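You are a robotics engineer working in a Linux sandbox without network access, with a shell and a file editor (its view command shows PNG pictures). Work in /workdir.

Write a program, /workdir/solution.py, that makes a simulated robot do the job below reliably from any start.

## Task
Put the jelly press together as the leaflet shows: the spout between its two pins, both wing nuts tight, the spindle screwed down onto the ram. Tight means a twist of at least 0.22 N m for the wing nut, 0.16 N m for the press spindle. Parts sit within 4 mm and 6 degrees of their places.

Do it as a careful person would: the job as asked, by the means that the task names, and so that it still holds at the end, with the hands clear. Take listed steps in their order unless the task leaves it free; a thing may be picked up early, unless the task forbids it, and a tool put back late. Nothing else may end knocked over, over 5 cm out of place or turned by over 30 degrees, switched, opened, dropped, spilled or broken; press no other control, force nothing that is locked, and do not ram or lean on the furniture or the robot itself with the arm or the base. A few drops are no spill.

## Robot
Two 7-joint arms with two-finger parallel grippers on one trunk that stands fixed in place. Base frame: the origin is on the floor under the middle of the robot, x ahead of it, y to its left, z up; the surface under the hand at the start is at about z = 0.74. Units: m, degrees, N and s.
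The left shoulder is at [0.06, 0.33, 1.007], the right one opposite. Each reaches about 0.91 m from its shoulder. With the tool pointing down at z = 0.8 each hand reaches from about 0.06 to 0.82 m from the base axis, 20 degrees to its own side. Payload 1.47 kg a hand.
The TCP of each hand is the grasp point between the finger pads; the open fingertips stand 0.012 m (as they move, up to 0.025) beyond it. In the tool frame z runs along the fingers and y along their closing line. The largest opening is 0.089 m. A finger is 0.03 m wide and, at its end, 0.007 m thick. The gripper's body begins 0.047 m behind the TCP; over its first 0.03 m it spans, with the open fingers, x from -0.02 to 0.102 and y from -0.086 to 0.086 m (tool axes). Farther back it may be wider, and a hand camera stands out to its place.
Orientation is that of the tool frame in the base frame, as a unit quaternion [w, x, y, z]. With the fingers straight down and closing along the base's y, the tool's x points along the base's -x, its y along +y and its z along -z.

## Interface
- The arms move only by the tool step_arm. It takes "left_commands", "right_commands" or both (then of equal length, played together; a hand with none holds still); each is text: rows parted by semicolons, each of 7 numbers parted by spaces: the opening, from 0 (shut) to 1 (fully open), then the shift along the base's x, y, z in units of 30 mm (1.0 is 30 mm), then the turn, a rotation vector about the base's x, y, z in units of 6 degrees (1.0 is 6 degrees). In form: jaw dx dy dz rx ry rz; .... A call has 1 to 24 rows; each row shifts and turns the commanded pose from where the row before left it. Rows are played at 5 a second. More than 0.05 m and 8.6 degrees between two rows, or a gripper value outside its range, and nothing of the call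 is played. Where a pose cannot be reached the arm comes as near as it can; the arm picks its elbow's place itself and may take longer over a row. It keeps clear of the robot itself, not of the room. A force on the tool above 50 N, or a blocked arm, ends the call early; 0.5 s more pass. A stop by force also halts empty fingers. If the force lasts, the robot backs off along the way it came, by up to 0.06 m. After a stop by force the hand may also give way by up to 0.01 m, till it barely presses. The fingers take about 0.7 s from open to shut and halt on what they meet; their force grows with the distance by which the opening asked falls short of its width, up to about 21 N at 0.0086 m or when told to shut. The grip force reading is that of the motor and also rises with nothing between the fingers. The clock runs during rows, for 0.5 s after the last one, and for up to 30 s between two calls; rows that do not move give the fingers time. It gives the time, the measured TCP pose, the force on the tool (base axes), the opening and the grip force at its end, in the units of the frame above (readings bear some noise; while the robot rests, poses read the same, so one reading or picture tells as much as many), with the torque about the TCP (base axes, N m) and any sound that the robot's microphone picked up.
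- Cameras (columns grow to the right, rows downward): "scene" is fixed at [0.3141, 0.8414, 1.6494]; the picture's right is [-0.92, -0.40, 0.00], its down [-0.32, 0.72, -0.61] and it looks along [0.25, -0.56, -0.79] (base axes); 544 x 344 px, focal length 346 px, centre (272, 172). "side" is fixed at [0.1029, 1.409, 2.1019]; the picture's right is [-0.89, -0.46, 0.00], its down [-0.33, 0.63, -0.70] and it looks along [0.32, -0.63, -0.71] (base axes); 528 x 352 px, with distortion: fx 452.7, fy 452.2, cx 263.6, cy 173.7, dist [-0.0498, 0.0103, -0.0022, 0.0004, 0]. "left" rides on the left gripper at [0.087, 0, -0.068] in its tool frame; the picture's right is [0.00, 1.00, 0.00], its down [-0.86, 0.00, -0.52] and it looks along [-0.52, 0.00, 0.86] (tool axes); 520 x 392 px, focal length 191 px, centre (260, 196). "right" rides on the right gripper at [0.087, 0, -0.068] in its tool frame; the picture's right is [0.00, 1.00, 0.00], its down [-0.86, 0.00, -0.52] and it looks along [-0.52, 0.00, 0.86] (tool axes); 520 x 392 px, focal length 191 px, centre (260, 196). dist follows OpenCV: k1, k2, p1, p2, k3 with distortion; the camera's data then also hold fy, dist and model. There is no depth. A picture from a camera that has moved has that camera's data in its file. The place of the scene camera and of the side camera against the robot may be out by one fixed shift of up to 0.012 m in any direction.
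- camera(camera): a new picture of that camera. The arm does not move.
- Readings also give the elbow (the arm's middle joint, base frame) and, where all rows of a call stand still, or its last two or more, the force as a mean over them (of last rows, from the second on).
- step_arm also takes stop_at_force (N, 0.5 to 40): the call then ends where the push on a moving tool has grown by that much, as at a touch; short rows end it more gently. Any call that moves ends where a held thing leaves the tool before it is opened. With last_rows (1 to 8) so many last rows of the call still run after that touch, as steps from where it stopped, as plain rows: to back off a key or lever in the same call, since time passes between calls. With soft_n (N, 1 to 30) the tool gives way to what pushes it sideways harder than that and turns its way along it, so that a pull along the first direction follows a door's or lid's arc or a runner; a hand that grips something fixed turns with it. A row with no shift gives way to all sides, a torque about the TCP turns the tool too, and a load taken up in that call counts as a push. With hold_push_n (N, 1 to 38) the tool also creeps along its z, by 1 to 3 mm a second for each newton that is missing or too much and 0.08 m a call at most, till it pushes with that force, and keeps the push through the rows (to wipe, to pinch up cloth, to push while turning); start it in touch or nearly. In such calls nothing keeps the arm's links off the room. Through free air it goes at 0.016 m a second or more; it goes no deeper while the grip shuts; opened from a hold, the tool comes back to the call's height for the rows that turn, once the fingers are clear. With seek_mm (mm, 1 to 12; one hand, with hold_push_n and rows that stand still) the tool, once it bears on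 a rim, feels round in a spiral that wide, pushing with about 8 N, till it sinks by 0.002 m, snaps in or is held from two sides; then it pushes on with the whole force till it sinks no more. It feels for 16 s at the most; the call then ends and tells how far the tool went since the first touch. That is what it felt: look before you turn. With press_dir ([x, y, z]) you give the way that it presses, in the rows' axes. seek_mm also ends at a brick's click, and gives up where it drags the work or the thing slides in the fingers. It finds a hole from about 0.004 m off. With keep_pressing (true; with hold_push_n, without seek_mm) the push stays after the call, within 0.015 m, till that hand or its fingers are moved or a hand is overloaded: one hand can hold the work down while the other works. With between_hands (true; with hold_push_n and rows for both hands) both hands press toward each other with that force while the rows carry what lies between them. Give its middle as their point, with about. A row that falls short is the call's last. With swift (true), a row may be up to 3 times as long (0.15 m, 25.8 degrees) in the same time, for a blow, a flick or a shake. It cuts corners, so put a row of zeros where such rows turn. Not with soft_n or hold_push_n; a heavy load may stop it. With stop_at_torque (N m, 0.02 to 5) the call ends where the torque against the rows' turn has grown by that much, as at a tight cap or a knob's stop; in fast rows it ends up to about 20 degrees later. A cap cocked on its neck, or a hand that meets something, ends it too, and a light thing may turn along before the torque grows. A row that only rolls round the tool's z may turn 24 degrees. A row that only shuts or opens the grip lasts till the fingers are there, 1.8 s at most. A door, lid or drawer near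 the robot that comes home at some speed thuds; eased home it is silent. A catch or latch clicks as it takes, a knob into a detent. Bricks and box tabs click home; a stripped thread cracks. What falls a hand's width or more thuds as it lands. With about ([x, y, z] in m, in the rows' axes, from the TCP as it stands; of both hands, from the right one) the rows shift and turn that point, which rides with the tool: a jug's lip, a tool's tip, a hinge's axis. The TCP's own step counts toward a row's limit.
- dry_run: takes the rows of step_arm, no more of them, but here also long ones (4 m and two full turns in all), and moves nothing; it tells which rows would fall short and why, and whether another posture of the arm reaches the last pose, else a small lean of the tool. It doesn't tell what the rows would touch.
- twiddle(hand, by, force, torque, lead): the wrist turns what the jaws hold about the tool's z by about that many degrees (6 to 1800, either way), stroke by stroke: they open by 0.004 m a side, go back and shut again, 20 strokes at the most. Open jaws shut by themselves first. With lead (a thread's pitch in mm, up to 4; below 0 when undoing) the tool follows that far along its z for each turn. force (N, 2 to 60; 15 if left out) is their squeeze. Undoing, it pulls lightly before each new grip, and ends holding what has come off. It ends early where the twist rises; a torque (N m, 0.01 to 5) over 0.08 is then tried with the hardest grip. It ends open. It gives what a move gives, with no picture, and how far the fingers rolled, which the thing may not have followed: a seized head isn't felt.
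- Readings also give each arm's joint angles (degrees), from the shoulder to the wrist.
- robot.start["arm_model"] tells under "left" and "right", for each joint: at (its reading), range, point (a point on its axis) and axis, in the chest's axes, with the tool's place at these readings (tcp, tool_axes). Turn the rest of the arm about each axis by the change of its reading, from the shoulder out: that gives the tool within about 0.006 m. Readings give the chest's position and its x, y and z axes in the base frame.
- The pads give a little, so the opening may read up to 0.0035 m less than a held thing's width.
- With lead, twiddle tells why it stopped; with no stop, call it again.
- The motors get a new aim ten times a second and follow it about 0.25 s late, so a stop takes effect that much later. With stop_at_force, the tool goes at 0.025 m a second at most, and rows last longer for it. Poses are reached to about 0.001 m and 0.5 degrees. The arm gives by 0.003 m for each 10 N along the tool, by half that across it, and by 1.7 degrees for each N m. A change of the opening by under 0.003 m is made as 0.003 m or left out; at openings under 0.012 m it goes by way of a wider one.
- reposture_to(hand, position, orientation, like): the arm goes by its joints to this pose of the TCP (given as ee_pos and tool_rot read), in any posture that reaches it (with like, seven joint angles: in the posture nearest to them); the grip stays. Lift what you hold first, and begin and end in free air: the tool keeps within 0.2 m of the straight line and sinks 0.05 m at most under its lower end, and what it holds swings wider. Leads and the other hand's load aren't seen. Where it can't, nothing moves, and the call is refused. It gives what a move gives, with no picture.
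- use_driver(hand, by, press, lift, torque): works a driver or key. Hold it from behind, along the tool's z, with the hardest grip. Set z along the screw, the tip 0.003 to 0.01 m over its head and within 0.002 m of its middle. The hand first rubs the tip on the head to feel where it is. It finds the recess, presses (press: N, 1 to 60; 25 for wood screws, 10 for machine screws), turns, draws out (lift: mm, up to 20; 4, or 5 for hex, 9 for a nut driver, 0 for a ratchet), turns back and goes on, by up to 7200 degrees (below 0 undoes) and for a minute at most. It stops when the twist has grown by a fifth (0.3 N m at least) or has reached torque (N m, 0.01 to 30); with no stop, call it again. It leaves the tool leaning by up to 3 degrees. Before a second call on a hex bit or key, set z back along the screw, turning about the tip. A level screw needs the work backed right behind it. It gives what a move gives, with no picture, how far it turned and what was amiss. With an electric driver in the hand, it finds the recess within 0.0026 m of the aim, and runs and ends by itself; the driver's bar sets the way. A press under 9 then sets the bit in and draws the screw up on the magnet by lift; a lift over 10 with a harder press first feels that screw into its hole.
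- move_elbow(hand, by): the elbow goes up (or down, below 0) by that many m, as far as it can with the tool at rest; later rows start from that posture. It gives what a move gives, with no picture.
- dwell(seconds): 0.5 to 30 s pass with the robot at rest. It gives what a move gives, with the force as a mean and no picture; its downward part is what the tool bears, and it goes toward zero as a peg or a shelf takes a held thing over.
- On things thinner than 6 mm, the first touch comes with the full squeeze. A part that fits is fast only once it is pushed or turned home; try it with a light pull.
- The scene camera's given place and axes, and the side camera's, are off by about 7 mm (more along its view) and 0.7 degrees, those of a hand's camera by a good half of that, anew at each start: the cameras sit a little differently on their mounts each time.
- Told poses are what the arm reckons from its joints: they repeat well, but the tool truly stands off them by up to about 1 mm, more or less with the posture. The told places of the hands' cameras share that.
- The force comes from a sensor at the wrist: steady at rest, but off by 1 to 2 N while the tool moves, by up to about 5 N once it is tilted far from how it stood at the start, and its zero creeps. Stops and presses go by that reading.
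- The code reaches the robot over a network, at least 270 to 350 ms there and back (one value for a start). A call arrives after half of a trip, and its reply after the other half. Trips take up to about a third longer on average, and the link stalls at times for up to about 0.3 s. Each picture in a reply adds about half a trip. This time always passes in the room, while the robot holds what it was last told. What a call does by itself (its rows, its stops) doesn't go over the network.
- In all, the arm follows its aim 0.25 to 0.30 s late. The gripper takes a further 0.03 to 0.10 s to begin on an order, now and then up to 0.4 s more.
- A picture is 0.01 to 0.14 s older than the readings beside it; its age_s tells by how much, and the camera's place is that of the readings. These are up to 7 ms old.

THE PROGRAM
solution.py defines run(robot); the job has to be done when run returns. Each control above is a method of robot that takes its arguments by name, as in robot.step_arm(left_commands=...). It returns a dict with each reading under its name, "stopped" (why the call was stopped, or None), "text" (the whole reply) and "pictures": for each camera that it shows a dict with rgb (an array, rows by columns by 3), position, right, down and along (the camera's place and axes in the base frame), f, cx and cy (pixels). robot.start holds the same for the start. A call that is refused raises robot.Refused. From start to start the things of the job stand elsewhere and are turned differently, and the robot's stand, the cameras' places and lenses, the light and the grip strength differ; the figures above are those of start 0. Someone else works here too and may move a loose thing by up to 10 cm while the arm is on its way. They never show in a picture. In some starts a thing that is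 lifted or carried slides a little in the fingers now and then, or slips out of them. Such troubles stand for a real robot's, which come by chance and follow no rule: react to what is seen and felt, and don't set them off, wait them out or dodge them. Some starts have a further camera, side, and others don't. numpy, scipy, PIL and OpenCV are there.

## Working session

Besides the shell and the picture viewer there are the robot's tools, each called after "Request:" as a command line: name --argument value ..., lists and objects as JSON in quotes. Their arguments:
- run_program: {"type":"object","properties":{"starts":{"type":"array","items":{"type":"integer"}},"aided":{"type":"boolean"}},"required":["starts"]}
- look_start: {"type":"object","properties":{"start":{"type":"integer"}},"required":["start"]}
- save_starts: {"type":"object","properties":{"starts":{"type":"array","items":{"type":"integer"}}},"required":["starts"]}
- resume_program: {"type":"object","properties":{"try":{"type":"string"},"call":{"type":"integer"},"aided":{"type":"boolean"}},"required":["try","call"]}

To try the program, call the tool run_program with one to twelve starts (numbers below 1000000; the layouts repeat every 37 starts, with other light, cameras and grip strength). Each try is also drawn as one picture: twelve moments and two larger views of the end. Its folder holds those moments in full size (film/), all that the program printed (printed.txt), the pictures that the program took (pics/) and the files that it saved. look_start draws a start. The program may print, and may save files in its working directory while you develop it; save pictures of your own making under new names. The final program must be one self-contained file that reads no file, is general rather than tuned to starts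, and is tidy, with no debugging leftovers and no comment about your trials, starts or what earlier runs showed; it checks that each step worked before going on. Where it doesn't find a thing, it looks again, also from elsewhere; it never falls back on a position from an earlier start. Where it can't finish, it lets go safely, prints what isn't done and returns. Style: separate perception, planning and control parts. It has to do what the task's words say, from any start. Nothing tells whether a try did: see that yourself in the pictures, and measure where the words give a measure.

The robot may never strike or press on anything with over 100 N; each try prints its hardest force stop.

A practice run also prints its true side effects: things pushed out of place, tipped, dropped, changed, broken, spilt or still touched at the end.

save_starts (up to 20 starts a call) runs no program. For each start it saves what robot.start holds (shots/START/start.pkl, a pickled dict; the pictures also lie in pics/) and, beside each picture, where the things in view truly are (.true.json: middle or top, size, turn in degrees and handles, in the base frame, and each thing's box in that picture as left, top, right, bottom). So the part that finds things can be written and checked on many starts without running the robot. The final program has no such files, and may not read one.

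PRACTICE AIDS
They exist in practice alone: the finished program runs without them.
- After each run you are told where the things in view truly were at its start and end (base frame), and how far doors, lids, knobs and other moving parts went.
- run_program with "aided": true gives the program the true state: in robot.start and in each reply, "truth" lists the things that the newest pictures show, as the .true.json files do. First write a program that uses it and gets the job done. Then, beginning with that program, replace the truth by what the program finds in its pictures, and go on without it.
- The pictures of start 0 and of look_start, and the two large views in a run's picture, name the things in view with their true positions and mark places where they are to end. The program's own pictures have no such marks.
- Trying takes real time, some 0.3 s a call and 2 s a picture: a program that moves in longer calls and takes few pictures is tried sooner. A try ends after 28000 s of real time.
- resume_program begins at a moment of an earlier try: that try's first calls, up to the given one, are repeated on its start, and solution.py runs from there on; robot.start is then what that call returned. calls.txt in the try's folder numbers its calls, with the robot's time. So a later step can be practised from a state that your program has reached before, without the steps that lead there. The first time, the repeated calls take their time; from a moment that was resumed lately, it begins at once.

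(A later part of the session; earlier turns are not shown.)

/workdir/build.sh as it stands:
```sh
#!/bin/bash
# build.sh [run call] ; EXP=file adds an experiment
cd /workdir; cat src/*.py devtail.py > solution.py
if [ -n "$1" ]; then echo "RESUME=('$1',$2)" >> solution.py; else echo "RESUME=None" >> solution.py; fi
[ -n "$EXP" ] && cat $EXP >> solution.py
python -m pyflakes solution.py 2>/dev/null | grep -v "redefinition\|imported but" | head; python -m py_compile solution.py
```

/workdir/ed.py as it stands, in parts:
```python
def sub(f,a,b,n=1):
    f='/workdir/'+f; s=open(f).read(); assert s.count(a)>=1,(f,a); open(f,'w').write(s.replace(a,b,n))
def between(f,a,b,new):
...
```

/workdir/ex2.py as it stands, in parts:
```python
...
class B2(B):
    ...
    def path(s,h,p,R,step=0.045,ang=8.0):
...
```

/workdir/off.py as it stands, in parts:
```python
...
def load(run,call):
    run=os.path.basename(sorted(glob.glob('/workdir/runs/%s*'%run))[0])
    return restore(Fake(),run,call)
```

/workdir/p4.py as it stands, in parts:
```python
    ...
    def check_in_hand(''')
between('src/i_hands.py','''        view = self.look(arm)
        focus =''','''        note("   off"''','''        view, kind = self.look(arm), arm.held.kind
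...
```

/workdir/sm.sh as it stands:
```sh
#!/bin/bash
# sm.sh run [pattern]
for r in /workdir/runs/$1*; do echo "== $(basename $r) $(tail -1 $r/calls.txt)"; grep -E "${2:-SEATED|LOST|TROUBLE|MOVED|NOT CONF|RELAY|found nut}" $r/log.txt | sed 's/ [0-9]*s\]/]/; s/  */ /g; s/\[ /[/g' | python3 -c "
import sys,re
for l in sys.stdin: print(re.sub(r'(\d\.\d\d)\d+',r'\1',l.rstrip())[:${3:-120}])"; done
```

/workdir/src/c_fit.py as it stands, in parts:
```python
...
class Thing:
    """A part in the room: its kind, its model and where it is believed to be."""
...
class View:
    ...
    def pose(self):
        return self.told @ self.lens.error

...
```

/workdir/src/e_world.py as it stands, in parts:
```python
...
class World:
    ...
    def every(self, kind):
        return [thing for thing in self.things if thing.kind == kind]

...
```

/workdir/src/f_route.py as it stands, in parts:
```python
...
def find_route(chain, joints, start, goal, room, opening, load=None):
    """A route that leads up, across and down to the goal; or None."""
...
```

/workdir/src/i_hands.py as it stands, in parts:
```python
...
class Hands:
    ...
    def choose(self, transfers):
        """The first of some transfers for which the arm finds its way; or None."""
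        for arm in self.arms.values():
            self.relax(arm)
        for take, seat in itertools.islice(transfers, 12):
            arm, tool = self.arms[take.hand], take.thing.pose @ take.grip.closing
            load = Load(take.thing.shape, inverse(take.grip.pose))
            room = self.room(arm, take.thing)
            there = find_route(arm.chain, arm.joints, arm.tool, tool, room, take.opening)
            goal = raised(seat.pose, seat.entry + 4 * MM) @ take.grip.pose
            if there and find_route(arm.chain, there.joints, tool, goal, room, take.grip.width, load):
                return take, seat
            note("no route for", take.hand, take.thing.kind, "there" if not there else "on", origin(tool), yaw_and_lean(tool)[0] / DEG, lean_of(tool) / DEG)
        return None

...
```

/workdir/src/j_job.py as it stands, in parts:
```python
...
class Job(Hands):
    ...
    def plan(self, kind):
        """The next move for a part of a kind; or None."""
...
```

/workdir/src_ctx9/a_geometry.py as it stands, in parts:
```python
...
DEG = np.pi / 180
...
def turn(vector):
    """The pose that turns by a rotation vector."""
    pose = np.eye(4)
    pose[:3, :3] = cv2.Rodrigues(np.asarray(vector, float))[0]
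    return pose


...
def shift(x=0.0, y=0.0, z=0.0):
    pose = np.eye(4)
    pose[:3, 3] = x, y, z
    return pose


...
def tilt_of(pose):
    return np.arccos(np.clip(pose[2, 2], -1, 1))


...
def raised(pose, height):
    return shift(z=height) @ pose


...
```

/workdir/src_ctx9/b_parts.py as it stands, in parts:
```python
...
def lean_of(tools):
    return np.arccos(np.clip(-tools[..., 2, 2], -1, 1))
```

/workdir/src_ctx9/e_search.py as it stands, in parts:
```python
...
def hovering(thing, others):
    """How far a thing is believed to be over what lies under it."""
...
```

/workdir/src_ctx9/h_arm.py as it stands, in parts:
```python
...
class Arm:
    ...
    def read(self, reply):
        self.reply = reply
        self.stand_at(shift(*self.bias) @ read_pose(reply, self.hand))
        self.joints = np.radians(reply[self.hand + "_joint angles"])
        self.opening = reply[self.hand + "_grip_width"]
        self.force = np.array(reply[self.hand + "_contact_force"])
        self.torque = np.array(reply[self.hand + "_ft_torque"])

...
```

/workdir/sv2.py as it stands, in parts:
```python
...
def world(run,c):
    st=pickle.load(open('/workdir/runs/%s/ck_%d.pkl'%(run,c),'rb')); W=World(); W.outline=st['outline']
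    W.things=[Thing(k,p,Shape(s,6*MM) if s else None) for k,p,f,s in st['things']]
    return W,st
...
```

```bash
cd /workdir && export OMP_NUM_THREADS=1 && cat > /tmp/e.py <<'E'
import sys; sys.path.insert(0,'/workdir')
from ed import *
sub('src/i_hands.py','''        for take, seat in itertools.islice(transfers, 12):
''','''        barred = set()
        untried = (pair for pair in transfers if (pair[0].hand, id(pair[0].grip)) not in barred)
        for take, seat in itertools.islice(untried, 12):
''')
sub('src/i_hands.py','''            if there and find_route(arm.chain, there.joints, tool, goal, room, take.grip.width, load):
                return take, seat
''','''            if not there:
                barred.add((take.hand, id(take.grip)))
            elif find_route(arm.chain, there.joints, tool, goal, room, take.grip.width, load):
                return take, seat
''')
E
python /tmp/e.py; timeout 500 python t27.py 0 23 &
cat > /tmp/b.py <<'E'
exec(open('/workdir/off.py').read())
j=load('038_start291',558); j.relax=lambda a: None
import glob
print([(t.middle,round(tilt_of(t.pose)/DEG),t.fitted) for t in j.world.every('washer')])
b=j.world.every('board')[0]
for tilt,loc in ((33,(0.01,0.008,0.013)),(50,(0.01,0.009,0.016)),(88,(0.01,0.0075,0.019)),(90,(0.01,0.07,0.0109))):
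    w=Thing('washer',b.pose@shift(*loc)@turn(-X*tilt*DEG)@shift(z=-0.0018)); w.pose=raised(w.pose,-hovering(w,j.world.things))
    old=j.world.things; j.world.things=[t for t in old if t.kind!='washer' or t.fitted]+[w]
    t0=time.time(); p=j.plan('washer')
    if p: take,seat=p; print(tilt,take.hand,'w',take.grip.width,take.grip.price,'lean',lean_of(w.pose@take.grip.closing)/DEG,lean_of(seat.pose@take.grip.pose)/DEG,'seat tilt',tilt_of(seat.pose)/DEG,seat.base and seat.base.kind,time.time()-t0)
    else: print(tilt,'none',time.time()-t0)
    j.world.things=old
E
timeout 500 python /tmp/b.py; wait
```

```text
23 R8 [relay sta r w31/45 lean1,0 tilt90] [relay sta r w31/53 lean35,55] [relay spi r w15/37 lean45,45 tilt90] [put spi l w52/74 lean35,55] 23sTraceback (most recent call last):
  File "/tmp/b.py", line 2, in <module>
    j=load('038_start291',558); j.relax=lambda a: None
  File "<string>", line 11, in load
  File "<string>", line 2560, in restore
FileNotFoundError: [Errno 2] No such file or directory: '/workdir/runs/038_start291/ck_558.pkl'
```

```bash
cd /workdir && export OMP_NUM_THREADS=1 && ls runs/038_start291/ck_* | sort -V | tail -5; c=$(ls runs/038_start291/ck_* | sort -V | tail -1 | sed 's/.*ck_//; s/.pkl//'); sed -i "s/,558)/,$c)/" /tmp/b.py; timeout 500 python /tmp/b.py
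```

```text
runs/038_start291/ck_460.pkl
runs/038_start291/ck_490.pkl
runs/038_start291/ck_513.pkl
runs/038_start291/ck_544.pkl
runs/038_start291/ck_567.pkl
[(array([0.644, 0.378, 0.918]), 0, True), (array([ 0.601, -0.143,  0.755]), 33, False)]
33 left w 0.0218 0.0 lean 35.80892345736856 2.9007915536513345 seat tilt 0.0 None 5.783193111419678
50 left w 0.0218 0.0 lean 45.0 4.999999999999918 seat tilt 0.0 None 3.6871864795684814
88 right w 0.0218 0.0 lean 19.999999999999975 19.999999999999975 seat tilt 48.0 None 2.231109857559204
90 none 7.449494123458862
```

```bash
cd /workdir && export OMP_NUM_THREADS=1 && sed -i 's/for tilt,loc in .*/for tilt,loc in ((90,(0.01,0.09,0.0109)),(90,(0.01,-0.09,0.0109)),(95,(0.01,0.0075,0.019)),(0,(0.01,-0.09,0.002))):/' /tmp/b.py && timeout 500 python /tmp/b.py; ./build.sh
```

```text
[(array([0.644, 0.378, 0.918]), 0, True), (array([ 0.601, -0.143,  0.755]), 33, False)]
90 right w 0.0218 1.5 lean 17.963860129831385 53.7915886106253 seat tilt 48.0 None 3.477842330932617
90 right w 0.0218 0.0 lean 19.999999999999993 21.99999999999998 seat tilt 48.0 None 2.010075569152832
95 none 8.696547985076904
0 right w 0.0218 1.5 lean 0.0 0.0 seat tilt 0.0 None 1.4427568912506104
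```

Request:
run_program --starts '[296,319,307,328,312,310,323,315,322,330]'

```text
start 296: the program ran to its end; ended at 2302 s after 969 calls; force stops 0; side effects: none; picture: runs/039_start296/film.png
truly, at the start (base frame, m): jelly press stand middle [0.703, 0.205, 0.835], turned -10.0 degrees; juice pan middle [0.55, 0.505, 0.75], turned 171.0 degrees; socket ring middle [0.797, 0.439, 0.749], turned 174.0 degrees; oak stave middle [0.504, 0.053, 0.787], turned 27.0 degrees; oak stave middle [0.442, 0.063, 0.787], turned 38.0 degrees; oak stave middle [0.793, -0.153, 0.787], turned -117.0 degrees; oak stave middle [0.441, -0.061, 0.787], turned -76.0 degrees; oak stave middle [0.454, 0.175, 0.787], turned -98.0 degrees; oak stave middle [0.5, -0.167, 0.787], turned 179.0 degrees; oak stave middle [0.555, -0.16, 0.787], turned -168.0 degrees; oak stave middle [0.629, -0.044, 0.787], turned 80.0 degrees; oak stave middle [0.681, -0.136, 0.787], turned 104.0 degrees; basket hoop middle [0.742, -0.021, 0.748], turned -97.0 degrees; wooden ram middle [0.851, 0.636, 0.788], turned -161.0 degrees; press yoke middle [0.504, 0.226, 0.751], turned -94.0 degrees; thick washer middle [0.608, -0.244, 0.758], turned -80.0 degrees
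truly, at the end (base frame, m): jelly press stand middle [0.703, 0.205, 0.835], turned -10.0 degrees; juice pan middle [0.7, 0.189, 0.782], turned -10.0 degrees; socket ring middle [0.7, 0.203, 0.785], turned 110.0 degrees; oak stave middle [0.755, 0.223, 0.827], turned 110.0 degrees; oak stave middle [0.659, 0.239, 0.827], turned -130.0 degrees; oak stave middle [0.73, 0.252, 0.827], turned 150.0 degrees; oak stave middle [0.659, 0.167, 0.827], turned -50.0 degrees; oak stave middle [0.646, 0.203, 0.827], turned -90.0 degrees; oak stave middle [0.73, 0.155, 0.827], turned 31.0 degrees; oak stave middle [0.692, 0.258, 0.827], turned -170.0 degrees; oak stave middle [0.755, 0.185, 0.827], turned 70.0 degrees; oak stave middle [0.693, 0.148, 0.827], turned -10.0 degrees; basket hoop middle [0.703, 0.205, 0.865], turned -10.0 degrees; wooden ram middle [0.703, 0.205, 0.842], turned 140.0 degrees; press yoke middle [0.703, 0.205, 0.911], turned -11.0 degrees; thick washer middle [0.814, 0.185, 0.918], turned -90.0 degrees
The press is put together.

start 319: the program ran to its end; ended at 2269 s after 958 calls; force stops 0; side effects: none; picture: runs/039_start319/film.png
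truly, at the start (base frame, m): jelly press stand middle [0.665, 0.1, 0.835], turned -90.0 degrees; juice pan middle [0.549, 0.366, 0.75], turned 91.0 degrees; socket ring middle [0.797, 0.365, 0.749], turned -89.0 degrees; oak stave middle [0.426, -0.235, 0.787], turned 129.0 degrees; oak stave middle [0.519, -0.053, 0.787], turned -178.0 degrees; oak stave middle [0.585, -0.104, 0.795], turned -90.0 degrees; oak stave middle [0.471, -0.055, 0.787], turned 176.0 degrees; oak stave middle [0.618, -0.247, 0.746], turned 87.0 degrees; oak stave middle [0.834, 0.064, 0.787], turned 126.0 degrees; oak stave middle [0.587, -0.414, 0.787], turned 178.0 degrees; oak stave middle [0.51, -0.409, 0.787], turned -6.0 degrees; oak stave middle [0.669, -0.383, 0.787], turned -142.0 degrees; basket hoop middle [0.75, -0.141, 0.748], turned -82.0 degrees; wooden ram middle [0.655, 0.572, 0.788], turned -11.0 degrees; press yoke middle [0.473, 0.118, 0.751], turned -79.0 degrees; thick washer middle [0.601, -0.3, 0.758], turned -90.0 degrees
truly, at the end (base frame, m): jelly press stand middle [0.665, 0.1, 0.835], turned -90.0 degrees; juice pan middle [0.65, 0.099, 0.782], turned -90.0 degrees; socket ring middle [0.667, 0.099, 0.785], turned -90.0 degrees; oak stave middle [0.655, 0.154, 0.827], turned -170.0 degrees; oak stave middle [0.694, 0.051, 0.827], turned -150.0 degrees; oak stave middle [0.656, 0.044, 0.827], turned 170.0 degrees; oak stave middle [0.693, 0.148, 0.827], turned 150.0 degrees; oak stave middle [0.609, 0.099, 0.827], turned 90.0 degrees; oak stave middle [0.622, 0.135, 0.827], turned 50.0 degrees; oak stave middle [0.718, 0.118, 0.827], turned 110.0 degrees; oak stave middle [0.718, 0.08, 0.827], turned 70.0 degrees; oak stave middle [0.622, 0.064,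 0.827], turned -50.0 degrees; basket hoop middle [0.666, 0.102, 0.865], turned -10.0 degrees; wooden ram middle [0.666, 0.098, 0.842], turned -140.0 degrees; press yoke middle [0.666, 0.1, 0.911], turned 90.0 degrees; thick washer middle [0.664, 0.212, 0.918], turned -87.0 degrees
Setback: the pan is not where it was
Setback: the spindle was not gripped well
The press is put together.

start 307: the program ran to its end; ended at 3054 s after 1209 calls; force stops 0; side effects: none; picture: runs/039_start307/film.png
truly, at the start (base frame, m): jelly press stand middle [0.567, 0.291, 0.835], turned -173.0 degrees; juice pan middle [0.405, 0.687, 0.75], turned 166.0 degrees; socket ring middle [0.632, 0.523, 0.749], turned -108.0 degrees; oak stave middle [0.32, 0.138, 0.787], turned -145.0 degrees; oak stave middle [0.566, 0.14, 0.787], turned -178.0 degrees; oak stave middle [0.431, -0.262, 0.787], turned 110.0 degrees; oak stave middle [0.287, 0.38, 0.787], turned -34.0 degrees; oak stave middle [0.302, -0.017, 0.787], turned -66.0 degrees; oak stave middle [0.353, -0.194, 0.787], turned -128.0 degrees; oak stave middle [0.695, -0.048, 0.787], turned 18.0 degrees; oak stave middle [0.551, -0.195, 0.787], turned 37.0 degrees; oak stave middle [0.443, -0.205, 0.787], turned 108.0 degrees; basket hoop middle [0.544, 0.038, 0.748], turned 99.0 degrees; wooden ram middle [0.637, 0.773, 0.788], turned 119.0 degrees; press yoke middle [0.343, 0.301, 0.751], turned -93.0 degrees; thick washer middle [0.451, -0.1, 0.758], turned -90.0 degrees
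truly, at the end (base frame, m): jelly press stand middle [0.567, 0.291, 0.835], turned -173.0 degrees; juice pan middle [0.566, 0.306, 0.782], turned -173.0 degrees; socket ring middle [0.565, 0.291, 0.785], turned 67.0 degrees; oak stave middle [0.619, 0.268, 0.827], turned -113.0 degrees; oak stave middle [0.621, 0.306, 0.827], turned -73.0 degrees; oak stave middle [0.593, 0.24, 0.827], turned -153.0 degrees; oak stave middle [0.511, 0.293, 0.827], turned -93.0 degrees; oak stave middle [0.523, 0.257, 0.827], turned -53.0 degrees; oak stave middle [0.527, 0.328, 0.827], turned 47.0 degrees; oak stave middle [0.555, 0.235, 0.827], turned -13.0 degrees; oak stave middle [0.56, 0.346, 0.827], turned -173.0 degrees; oak stave middle [0.598, 0.337, 0.827], turned 147.0 degrees; basket hoop middle [0.568, 0.288, 0.865], turned -173.0 degrees; wooden ram middle [0.567, 0.29, 0.842], turned -64.0 degrees; press yoke middle [0.568, 0.29, 0.911], turned 7.0 degrees; thick washer middle [0.455, 0.277, 0.918], turned -170.0 degrees
Setback: the nut was not gripped well
Setback: the nut slipped out of the fingers
Setback: the nut was not gripped well
Setback: the nut slipped out of the fingers
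Stopped: the next part can't be got into its place
Not done: nut, spindle

start 328: the program ran to its end; ended at 2480 s after 1038 calls; force stops 0; side effects: none; picture: runs/039_start328/film.png
truly, at the start (base frame, m): jelly press stand middle [0.648, 0.268, 0.835], turned -88.0 degrees; juice pan middle [0.525, 0.629, 0.75], turned -151.0 degrees; socket ring middle [0.804, 0.515, 0.749], turned -87.0 degrees; oak stave middle [0.502, 0.12, 0.787], turned -161.0 degrees; oak stave middle [0.446, -0.047, 0.787], turned -41.0 degrees; oak stave middle [0.684, 0.07, 0.787], turned 0.0 degrees; oak stave middle [0.615, -0.256, 0.787], turned -17.0 degrees; oak stave middle [0.648, -0.027, 0.787], turned -91.0 degrees; oak stave middle [0.608, -0.124, 0.76], turned 179.0 degrees; oak stave middle [0.443, 0.111, 0.787], turned -58.0 degrees; oak stave middle [0.426, 0.03, 0.787], turned -12.0 degrees; oak stave middle [0.431, -0.165, 0.787], turned -176.0 degrees; basket hoop middle [0.805, -0.002, 0.748], turned 177.0 degrees; wooden ram middle [0.814, 0.68, 0.788], turned -138.0 degrees; press yoke middle [0.465, 0.276, 0.751], turned -92.0 degrees; thick washer middle [0.643, -0.15, 0.758], turned -90.0 degrees
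truly, at the end (base frame, m): jelly press stand middle [0.648, 0.268, 0.835], turned -88.0 degrees; juice pan middle [0.633, 0.267, 0.782], turned -88.0 degrees; socket ring middle [0.646, 0.268, 0.785], turned 72.0 degrees; oak stave middle [0.636, 0.323, 0.827], turned 12.0 degrees; oak stave middle [0.679, 0.221, 0.827], turned 32.0 degrees; oak stave middle [0.641, 0.212, 0.827], turned 172.0 degrees; oak stave middle [0.593, 0.265, 0.827], turned 91.0 degrees; oak stave middle [0.604, 0.302, 0.827], turned -128.0 degrees; oak stave middle [0.702, 0.251, 0.827], turned -108.0 degrees; oak stave middle [0.675, 0.317, 0.827], turned -28.0 degrees; oak stave middle [0.607, 0.23, 0.827], turned -48.0 degrees; oak stave middle [0.701, 0.289, 0.827], turned 112.0 degrees; basket hoop middle [0.65, 0.266, 0.865], turned -129.0 degrees; wooden ram middle [0.649, 0.267, 0.842], turned 44.0 degrees; press yoke middle [0.649, 0.267, 0.911], turned 92.0 degrees; thick washer middle [0.644, 0.38, 0.918], turned -88.0 degrees
Setback: the stave is not where it was
Setback: the spindle was not gripped well
Setback: the spindle does not go in
The press is put together.

start 312: the program ran to its end; ended at 2457 s after 1066 calls; force stops 0; side effects: none; picture: runs/039_start312/film.png
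truly, at the start (base frame, m): jelly press stand middle [0.665, 0.15, 0.835], turned -90.0 degrees; juice pan middle [0.529, 0.422, 0.75], turned 1.0 degrees; socket ring middle [0.756, 0.421, 0.749], turned 3.0 degrees; oak stave middle [0.445, -0.084, 0.787], turned -98.0 degrees; oak stave middle [0.604, -0.013, 0.787], turned 7.0 degrees; oak stave middle [0.62, -0.384, 0.787], turned 77.0 degrees; oak stave middle [0.437, -0.134, 0.787], turned -57.0 degrees; oak stave middle [0.531, 0.042, 0.787], turned 94.0 degrees; oak stave middle [0.817, 0.056, 0.787], turned -70.0 degrees; oak stave middle [0.43, 0.101, 0.787], turned -152.0 degrees; oak stave middle [0.814, -0.183, 0.787], turned 94.0 degrees; oak stave middle [0.43, -0.22, 0.787], turned 45.0 degrees; basket hoop middle [0.72, -0.09, 0.748], turned -95.0 degrees; wooden ram middle [0.795, 0.632, 0.788], turned -164.0 degrees; press yoke middle [0.485, 0.15, 0.751], turned -90.0 degrees; thick washer middle [0.591, -0.246, 0.758], turned -81.0 degrees
truly, at the end (base frame, m): jelly press stand middle [0.665, 0.15, 0.835], turned -90.0 degrees; juice pan middle [0.65, 0.149, 0.782], turned -91.0 degrees; socket ring middle [0.668, 0.148, 0.785], turned -91.0 degrees; oak stave middle [0.693, 0.1, 0.827], turned 30.0 degrees; oak stave middle [0.655, 0.093, 0.827], turned -11.0 degrees; oak stave middle [0.718, 0.166, 0.827], turned 109.0 degrees; oak stave middle [0.623, 0.185, 0.827], turned -131.0 degrees; oak stave middle [0.657, 0.203, 0.827], turned -171.0 degrees; oak stave middle [0.61, 0.149, 0.827], turned 90.0 degrees; oak stave middle [0.694, 0.197, 0.827], turned 149.0 degrees; oak stave middle [0.718, 0.129, 0.827], turned -110.0 degrees; oak stave middle [0.623, 0.113, 0.827], turned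 129.0 degrees; basket hoop middle [0.665, 0.15, 0.865], turned 29.0 degrees; wooden ram middle [0.666, 0.15, 0.842], turned 135.0 degrees; press yoke middle [0.665, 0.149, 0.911], turned 90.0 degrees; thick washer middle [0.665, 0.037, 0.918], turned -139.0 degrees
The press is put together.

start 310: the program ran to its end; ended at 1809 s after 786 calls; force stops 0; side effects: none; picture: runs/039_start310/film.png
truly, at the start (base frame, m): jelly press stand middle [0.462, 0.587, 0.835], turned 45.0 degrees; juice pan middle [0.106, 0.764, 0.75], turned -51.0 degrees; socket ring middle [0.373, 0.791, 0.749], turned 135.0 degrees; oak stave middle [0.712, 0.127, 0.787], turned 164.0 degrees; oak stave middle [0.548, 0.438, 0.787], turned -43.0 degrees; oak stave middle [0.385, 0.365, 0.787], turned -48.0 degrees; oak stave middle [0.407, 0.398, 0.787], turned 164.0 degrees; oak stave middle [0.838, 0.331, 0.787], turned -98.0 degrees; oak stave middle [0.671, 0.084, 0.787], turned 98.0 degrees; oak stave middle [0.519, 0.178, 0.787], turned 157.0 degrees; oak stave middle [0.628, 0.357, 0.787], turned 14.0 degrees; oak stave middle [0.831, 0.469, 0.787], turned -14.0 degrees; basket hoop middle [0.669, 0.494, 0.748], turned -152.0 degrees; wooden ram middle [0.298, 1.013, 0.788], turned -13.0 degrees; press yoke middle [0.254, 0.481, 0.751], turned 145.0 degrees; thick washer middle [0.672, 0.248, 0.758], turned -45.0 degrees
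truly, at the end (base frame, m): jelly press stand middle [0.462, 0.587, 0.835], turned 45.0 degrees; juice pan middle [0.473, 0.577, 0.782], turned 45.0 degrees; socket ring middle [0.461, 0.588, 0.785], turned 85.0 degrees; oak stave middle [0.468, 0.532, 0.827], turned -175.0 degrees; oak stave middle [0.509, 0.62, 0.827], turned -55.0 degrees; oak stave middle [0.478, 0.642, 0.827], turned -15.0 degrees; oak stave middle [0.431, 0.542, 0.827], turned 146.0 degrees; oak stave middle [0.503, 0.548, 0.827], turned 45.0 degrees; oak stave middle [0.44, 0.638, 0.827], turned -155.0 degrees; oak stave middle [0.519, 0.583, 0.827], turned 85.0 degrees; oak stave middle [0.409, 0.573, 0.827], turned -75.0 degrees; oak stave middle [0.413, 0.611, 0.827], turned 65.0 degrees; basket hoop middle [0.463, 0.586, 0.865], turned 165.0 degrees; wooden ram middle [0.464, 0.589, 0.842], turned -58.0 degrees; press yoke middle [0.462, 0.587, 0.911], turned -135.0 degrees; thick washer middle [0.541, 0.666, 0.918], turned 33.0 degrees
Setback: the ring is not where it was
The press is put together.

start 323: the program ran to its end; ended at 1399 s after 503 calls; force stops 0; side effects: none; picture: runs/039_start323/film.png
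truly, at the start (base frame, m): jelly press stand middle [0.694, 0.143, 0.835], turned -96.0 degrees; juice pan middle [0.521, 0.487, 0.75], turned -111.0 degrees; socket ring middle [0.78, 0.393, 0.749], turned -94.0 degrees; oak stave middle [0.547, 0.14, 0.787], turned -78.0 degrees; oak stave middle [0.554, -0.379, 0.787], turned 3.0 degrees; oak stave middle [0.621, -0.162, 0.787], turned -90.0 degrees; oak stave middle [0.516, 0.014, 0.787], turned 149.0 degrees; oak stave middle [0.424, -0.103, 0.787], turned 99.0 degrees; oak stave middle [0.466, -0.35, 0.787], turned -153.0 degrees; oak stave middle [0.43, -0.205, 0.787], turned 84.0 degrees; oak stave middle [0.667, -0.372, 0.787], turned 55.0 degrees; oak stave middle [0.437, 0.043, 0.787], turned -45.0 degrees; basket hoop middle [0.72, -0.102, 0.748], turned -97.0 degrees; wooden ram middle [0.722, 0.558, 0.788], turned -6.0 degrees; press yoke middle [0.488, 0.176, 0.751], turned -89.0 degrees; thick washer middle [0.597, -0.25, 0.758], turned -95.0 degrees
truly, at the end (base frame, m): jelly press stand middle [0.694, 0.143, 0.835], turned -96.0 degrees; juice pan middle [0.71, 0.141, 0.782], turned 84.0 degrees; socket ring middle [0.697, 0.142, 0.785], turned -116.0 degrees; oak stave middle [0.751, 0.137, 0.827], turned -96.0 degrees; oak stave middle [0.554, -0.379, 0.787], turned 3.0 degrees; oak stave middle [0.87, -0.214, 0.755], turned -86.0 degrees; oak stave middle [0.734, 0.102, 0.827], turned -136.0 degrees; oak stave middle [0.535, 0.523, 0.755], turned -80.0 degrees; oak stave middle [0.659, -0.369, 0.755], turned -80.0 degrees; oak stave middle [0.865, -0.095, 0.755], turned 10.0 degrees; oak stave middle [0.813, -0.378, 0.755], turned -37.0 degrees; oak stave middle [0.61, 0.374,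 0.755], turned 80.0 degrees; basket hoop middle [0.72, -0.102, 0.748], turned -97.0 degrees; wooden ram middle [0.722, 0.558, 0.788], turned -6.0 degrees; press yoke middle [0.488, 0.176, 0.751], turned -89.0 degrees; thick washer middle [0.597, -0.25, 0.758], turned -95.0 degrees
Setback: the pan is not where it was
Setback: the stave is not where it was
Setback: the stave is not where it was
Stopped: the next part can't be got into its place
Not done: stave, hoop, ram, yoke, washer, nut, spindle

start 315: the program ran to its end; ended at 1693 s after 747 calls; force stops 0; side effects: none; picture: runs/039_start315/film.png
truly, at the start (base frame, m): jelly press stand middle [0.627, 0.21, 0.835], turned -176.0 degrees; juice pan middle [0.449, 0.517, 0.75], turned 93.0 degrees; socket ring middle [0.669, 0.511, 0.749], turned -85.0 degrees; oak stave middle [0.327, 0.081, 0.787], turned -22.0 degrees; oak stave middle [0.459, 0.138, 0.787], turned 78.0 degrees; oak stave middle [0.551, -0.04, 0.787], turned -130.0 degrees; oak stave middle [0.341, -0.081, 0.787], turned 128.0 degrees; oak stave middle [0.335, -0.152, 0.787], turned 80.0 degrees; oak stave middle [0.45, -0.23, 0.787], turned -98.0 degrees; oak stave middle [0.386, 0.111, 0.787], turned -17.0 degrees; oak stave middle [0.447, 0.281, 0.787], turned 141.0 degrees; oak stave middle [0.377, -0.257, 0.787], turned -164.0 degrees; basket hoop middle [0.692, -0.013, 0.748], turned 85.0 degrees; wooden ram middle [0.708, 0.67, 0.788], turned 81.0 degrees; press yoke middle [0.385, 0.269, 0.751], turned -93.0 degrees; thick washer middle [0.501, -0.15, 0.758], turned -90.0 degrees
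truly, at the end (base frame, m): jelly press stand middle [0.627, 0.21, 0.835], turned -176.0 degrees; juice pan middle [0.626, 0.225, 0.782], turned -176.0 degrees; socket ring middle [0.627, 0.212, 0.785], turned -16.0 degrees; oak stave middle [0.587, 0.25, 0.827], turned 44.0 degrees; oak stave middle [0.681, 0.223, 0.827], turned 104.0 degrees; oak stave middle [0.676, 0.186, 0.827], turned -116.0 degrees; oak stave middle [0.659, 0.255, 0.827], turned 144.0 degrees; oak stave middle [0.611, 0.156, 0.827], turned 164.0 degrees; oak stave middle [0.649, 0.159, 0.827], turned 24.0 degrees; oak stave middle [0.579, 0.179, 0.827], turned -56.0 degrees; oak stave middle [0.57, 0.215, 0.827], turned -96.0 degrees; oak stave middle [0.622, 0.266, 0.827], turned -176.0 degrees; basket hoop middle [0.627, 0.212, 0.865], turned -17.0 degrees; wooden ram middle [0.626, 0.21, 0.842], turned -96.0 degrees; press yoke middle [0.627, 0.21, 0.911], turned 4.0 degrees; thick washer middle [0.516, 0.202, 0.918], turned -166.0 degrees
Setback: the washer does not look seated
The press is put together.

start 322: the program ran to its end; ended at 2360 s after 974 calls; force stops 0; side effects: none; picture: runs/039_start322/film.png
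truly, at the start (base frame, m): jelly press stand middle [0.649, 0.271, 0.835], turned -173.0 degrees; juice pan middle [0.465, 0.537, 0.75], turned -4.0 degrees; socket ring middle [0.667, 0.495, 0.749], turned -79.0 degrees; oak stave middle [0.376, 0.027, 0.787], turned 65.0 degrees; oak stave middle [0.394, -0.109, 0.755], turned -97.0 degrees; oak stave middle [0.475, 0.198, 0.787], turned 91.0 degrees; oak stave middle [0.575, -0.242, 0.787], turned -33.0 degrees; oak stave middle [0.56, 0.101, 0.787], turned -172.0 degrees; oak stave middle [0.787, -0.17, 0.787], turned -14.0 degrees; oak stave middle [0.592, -0.077, 0.787], turned -173.0 degrees; oak stave middle [0.391, 0.165, 0.787], turned 108.0 degrees; oak stave middle [0.389, 0.098, 0.787], turned 177.0 degrees; basket hoop middle [0.698, -0.007, 0.748], turned 4.0 degrees; wooden ram middle [0.676, 0.656, 0.788], turned -157.0 degrees; press yoke middle [0.435, 0.25, 0.751], turned -90.0 degrees; thick washer middle [0.565, -0.149, 0.758], turned -91.0 degrees
truly, at the end (base frame, m): jelly press stand middle [0.649, 0.271, 0.835], turned -173.0 degrees; juice pan middle [0.648, 0.285, 0.782], turned -173.0 degrees; socket ring middle [0.648, 0.27, 0.785], turned 107.0 degrees; oak stave middle [0.609, 0.309, 0.827], turned 47.0 degrees; oak stave middle [0.643, 0.326, 0.827], turned -173.0 degrees; oak stave middle [0.594, 0.273, 0.827], turned 87.0 degrees; oak stave middle [0.676, 0.221, 0.827], turned 27.0 degrees; oak stave middle [0.703, 0.287, 0.827], turned 107.0 degrees; oak stave middle [0.638, 0.216, 0.827], turned -13.0 degrees; oak stave middle [0.681, 0.318, 0.827], turned 147.0 degrees; oak stave middle [0.702, 0.249, 0.827], turned 67.0 degrees; oak stave middle [0.605, 0.237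, 0.827], turned 127.0 degrees; basket hoop middle [0.652, 0.271, 0.865], turned -93.0 degrees; wooden ram middle [0.651, 0.271, 0.842], turned 62.0 degrees; press yoke middle [0.649, 0.271, 0.911], turned 7.0 degrees; thick washer middle [0.761, 0.285, 0.918], turned -57.0 degrees
Setback: the spindle was not gripped well
Setback: the spindle was not gripped well
Setback: the spindle was not gripped well
Setback: the spindle was not gripped well
Setback: the spindle was not gripped well
Setback: the spindle was not gripped well
Setback: the spindle was not gripped well
Setback: the spindle was not gripped well
The press is put together.

start 330: the program ran to its end; ended at 2056 s after 889 calls; force stops 0; side effects: none; picture: runs/039_start330/film.png
truly, at the start (base frame, m): jelly press stand middle [0.616, 0.128, 0.835], turned -90.0 degrees; juice pan middle [0.492, 0.439, 0.75], turned -89.0 degrees; socket ring middle [0.699, 0.452, 0.749], turned -101.0 degrees; oak stave middle [0.384, -0.198, 0.787], turned -123.0 degrees; oak stave middle [0.502, 0.299, 0.787], turned 23.0 degrees; oak stave middle [0.461, 0.152, 0.787], turned 66.0 degrees; oak stave middle [0.521, -0.203, 0.751], turned 83.0 degrees; oak stave middle [0.397, -0.32, 0.787], turned -9.0 degrees; oak stave middle [0.759, 0.118, 0.787], turned 74.0 degrees; oak stave middle [0.473, 0.089, 0.787], turned 169.0 degrees; oak stave middle [0.446, -0.37, 0.787], turned -54.0 degrees; oak stave middle [0.59, -0.33, 0.787], turned -128.0 degrees; basket hoop middle [0.722, -0.114, 0.748], turned 95.0 degrees; wooden ram middle [0.69, 0.675, 0.788], turned 154.0 degrees; press yoke middle [0.39, 0.159, 0.751], turned -84.0 degrees; thick washer middle [0.553, -0.252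, 0.758], turned -90.0 degrees
truly, at the end (base frame, m): jelly press stand middle [0.616, 0.128, 0.835], turned -90.0 degrees; juice pan middle [0.601, 0.128, 0.782], turned -90.0 degrees; socket ring middle [0.615, 0.127, 0.785], turned 149.0 degrees; oak stave middle [0.642, 0.079, 0.827], turned 29.0 degrees; oak stave middle [0.645, 0.176, 0.827], turned -31.0 degrees; oak stave middle [0.608, 0.183, 0.827], turned -171.0 degrees; oak stave middle [0.668, 0.108, 0.827], turned -112.0 degrees; oak stave middle [0.56, 0.13, 0.827], turned 88.0 degrees; oak stave middle [0.573, 0.165, 0.827], turned 49.0 degrees; oak stave middle [0.605, 0.073, 0.827], turned 169.0 degrees; oak stave middle [0.669, 0.146, 0.827], turned -71.0 degrees; oak stave middle [0.571, 0.093, 0.827], turned -51.0 degrees; basket hoop middle [0.616, 0.126, 0.865], turned -172.0 degrees; wooden ram middle [0.616, 0.128, 0.842], turned 142.0 degrees; press yoke middle [0.616, 0.127, 0.911], turned 90.0 degrees; thick washer middle [0.616, 0.24, 0.918], turned -94.0 degrees
Setback: the ring is not where it was
The press is put together.
```

```bash
cd /workdir && ./sm.sh 039_start323 "found (stand|pan|ring|stave)|LOST|TAKE|RELAY|SEATED|TROUBLE|recheck stand|press|gone" 170 | head -70
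```

```text
== 039_start323 503 1399.0 s step_arm
[36] found stand [((0.3), ([0.69, 0.14, 0.84]), 0), ((0.09), ([0.56, 0.22, 0.84]), 0)]
[36] found ring [((0.45), ([0.77, 0.39, 0.74]), 0)]
[36] found pan [((0.48), ([0.52, 0.49, 0.75 ]), 0)]
[36] found stave [((0.59), ([0.43, 0.04, 0.78]), 0), ((0.58), ([0.51, 0.01, 0.78]), 0), ((0.57), ([0.54, 0.14, 0.78]), 0), ((0.56), ([0.55, -0.37, 0.78]), 0), ((0.54), ([
[36] TAKE left pan [0.52 0.48 0.75 ] tilt 0 lean 0 width 0.00 opening 0.02
[41] LOST the pan is not where it was
[50] found pan [((0.66), ([0.55, 0.56, 0.75 ]), 0)]
[50] TAKE left pan [0.55 0.56 0.75 ] tilt 0 lean 0 width 0.00 opening 0.02
[73] SEATED pan True [-0.00 0.12 -0.02] [0.01 0.01 -0.00]
[73] TAKE left ring [0.77 0.39 0.74] tilt 0 lean 0 width 0.02 opening 0.04
[95] SEATED ring True [0.66 -0.12 0.1 ] [0.00 0.13 0.06]
[95] TAKE left stave [0.54 0.14 0.78] tilt 0 lean 10 width 0.03 opening 0.05
[117] SEATED stave True [0.16 -0.02 -0.38] [0.28 -0.06 -0.13]
[117] TAKE left stave [0.51 0.01 0.78] tilt 0 lean 10 width 0.00 opening 0.02
[145] SEATED stave True [-0.00 -0.02 -0.00] [-0.00 -0.00 0.00]
[145] TAKE left stave [0.43 0.04 0.78] tilt 0 lean 35 width 0.01 opening 0.03
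[166] RELAY to [0.60 0.32 0.75] 90.00
[166] TAKE left stave [0.61 0.37 0.75] tilt 90 lean 0 width 0.01 opening 0.03
[187] RELAY to [0.60 0.32 0.75] 90.00
[193] found stave [((0.64), ([0.61 , 0.37, 0.75]), 90)]
[197] TAKE right stave [0.55 -0.37 0.78] tilt 0 lean 35 width 0.00 opening 0.02
[201] LOST the stave is not where it was
[209] found stave [((0.51), ([0.55, -0.37, 0.78]), 0)]
[209] TAKE right stave [0.66 -0.37 0.78] tilt 0 lean 55 width 0.01 opening 0.03
[230] RELAY to [0.83 -0.41 0.75] 90.00
[230] TAKE right stave [0.81 -0.37 0.75] tilt 90 lean 20 width 0.01 opening 0.03
[251] RELAY to [0.84 -0.40 0.75] 90.00
[259] found stave [((0.47), ([0.81, -0.37, 0.75]), 90), ((0.06), ([0.83, -0.38, 0.74]), 93)]
[262] TAKE right stave [0.62 -0.15 0.78] tilt 0 lean 45 width 0.01 opening 0.03
[284] RELAY to [0.89 -0.19 0.75] 90.00
[286] TAKE right stave [0.86 -0.22 0.75] tilt 90 lean 35 width 0.01 opening 0.03
[307] RELAY to [0.89 -0.19 0.75] 90.00
[314] found stave [((0.43), ([0.87 , -0.21, 0.75]), 90), ((0.06), ([0.9 , -0.20, 0.75]), 87)]
[314] TAKE right stave [0.46 -0.34 0.78] tilt 0 lean 55 width 0.01 opening 0.03
[335] RELAY to [0.65 -0.32 0.75] 90.00
[337] TAKE right stave [0.66 -0.37 0.75] tilt 90 lean 0 width 0.01 opening 0.03
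[359] RELAY to [0.65 -0.32 0.75] 90.00
[365] found stave [((0.39), ([0.65, -0.35, 0.75]), 90), ((0.08), ([0.67, -0.35, 0.75]), 90)]
[365] TAKE right stave [0.43 -0.20 0.78] tilt 0 lean 45 width 0.01 opening 0.03
[386] RELAY to [0.93 -0.05 0.75] 90.00
[386] TAKE right stave [0.88 -0.07 0.75] tilt 90 lean 35 width 0.01 opening 0.03
[407] RELAY to [0.90 -0.08 0.75] 90.00
[414] found stave [((0.39), ([0.88, -0.09, 0.75]), 90), ((0.13), ([0.93, -0.07, 0.76]), 90)]
[417] TAKE left stave [0.42 -0.10 0.78] tilt 0 lean 35 width 0.01 opening 0.03
[439] RELAY to [0.54 0.47 0.75] 90.00
[439] TAKE left stave [0.53 0.52 0.75] tilt 90 lean 0 width 0.01 opening 0.03
[460] RELAY to [0.54 0.47 0.75] 90.00
[466] found stave [((0.63), ([0.53, 0.52, 0.75]), 90)]
[466] TAKE left stave [0.61 0.37 0.75] tilt 90 lean 0 width 0.01 opening 0.03
[488] RELAY to [0.60 0.32 0.75] 90.00
[494] found stave [((0.63), ([0.61, 0.37, 0.75]), 90)]
[498] TAKE right stave [0.55 -0.37 0.78] tilt 0 lean 35 width 0.01 opening 0.03
[502] LOST the stave is not where it was
[502] TROUBLE the next part can't be got into its place
```

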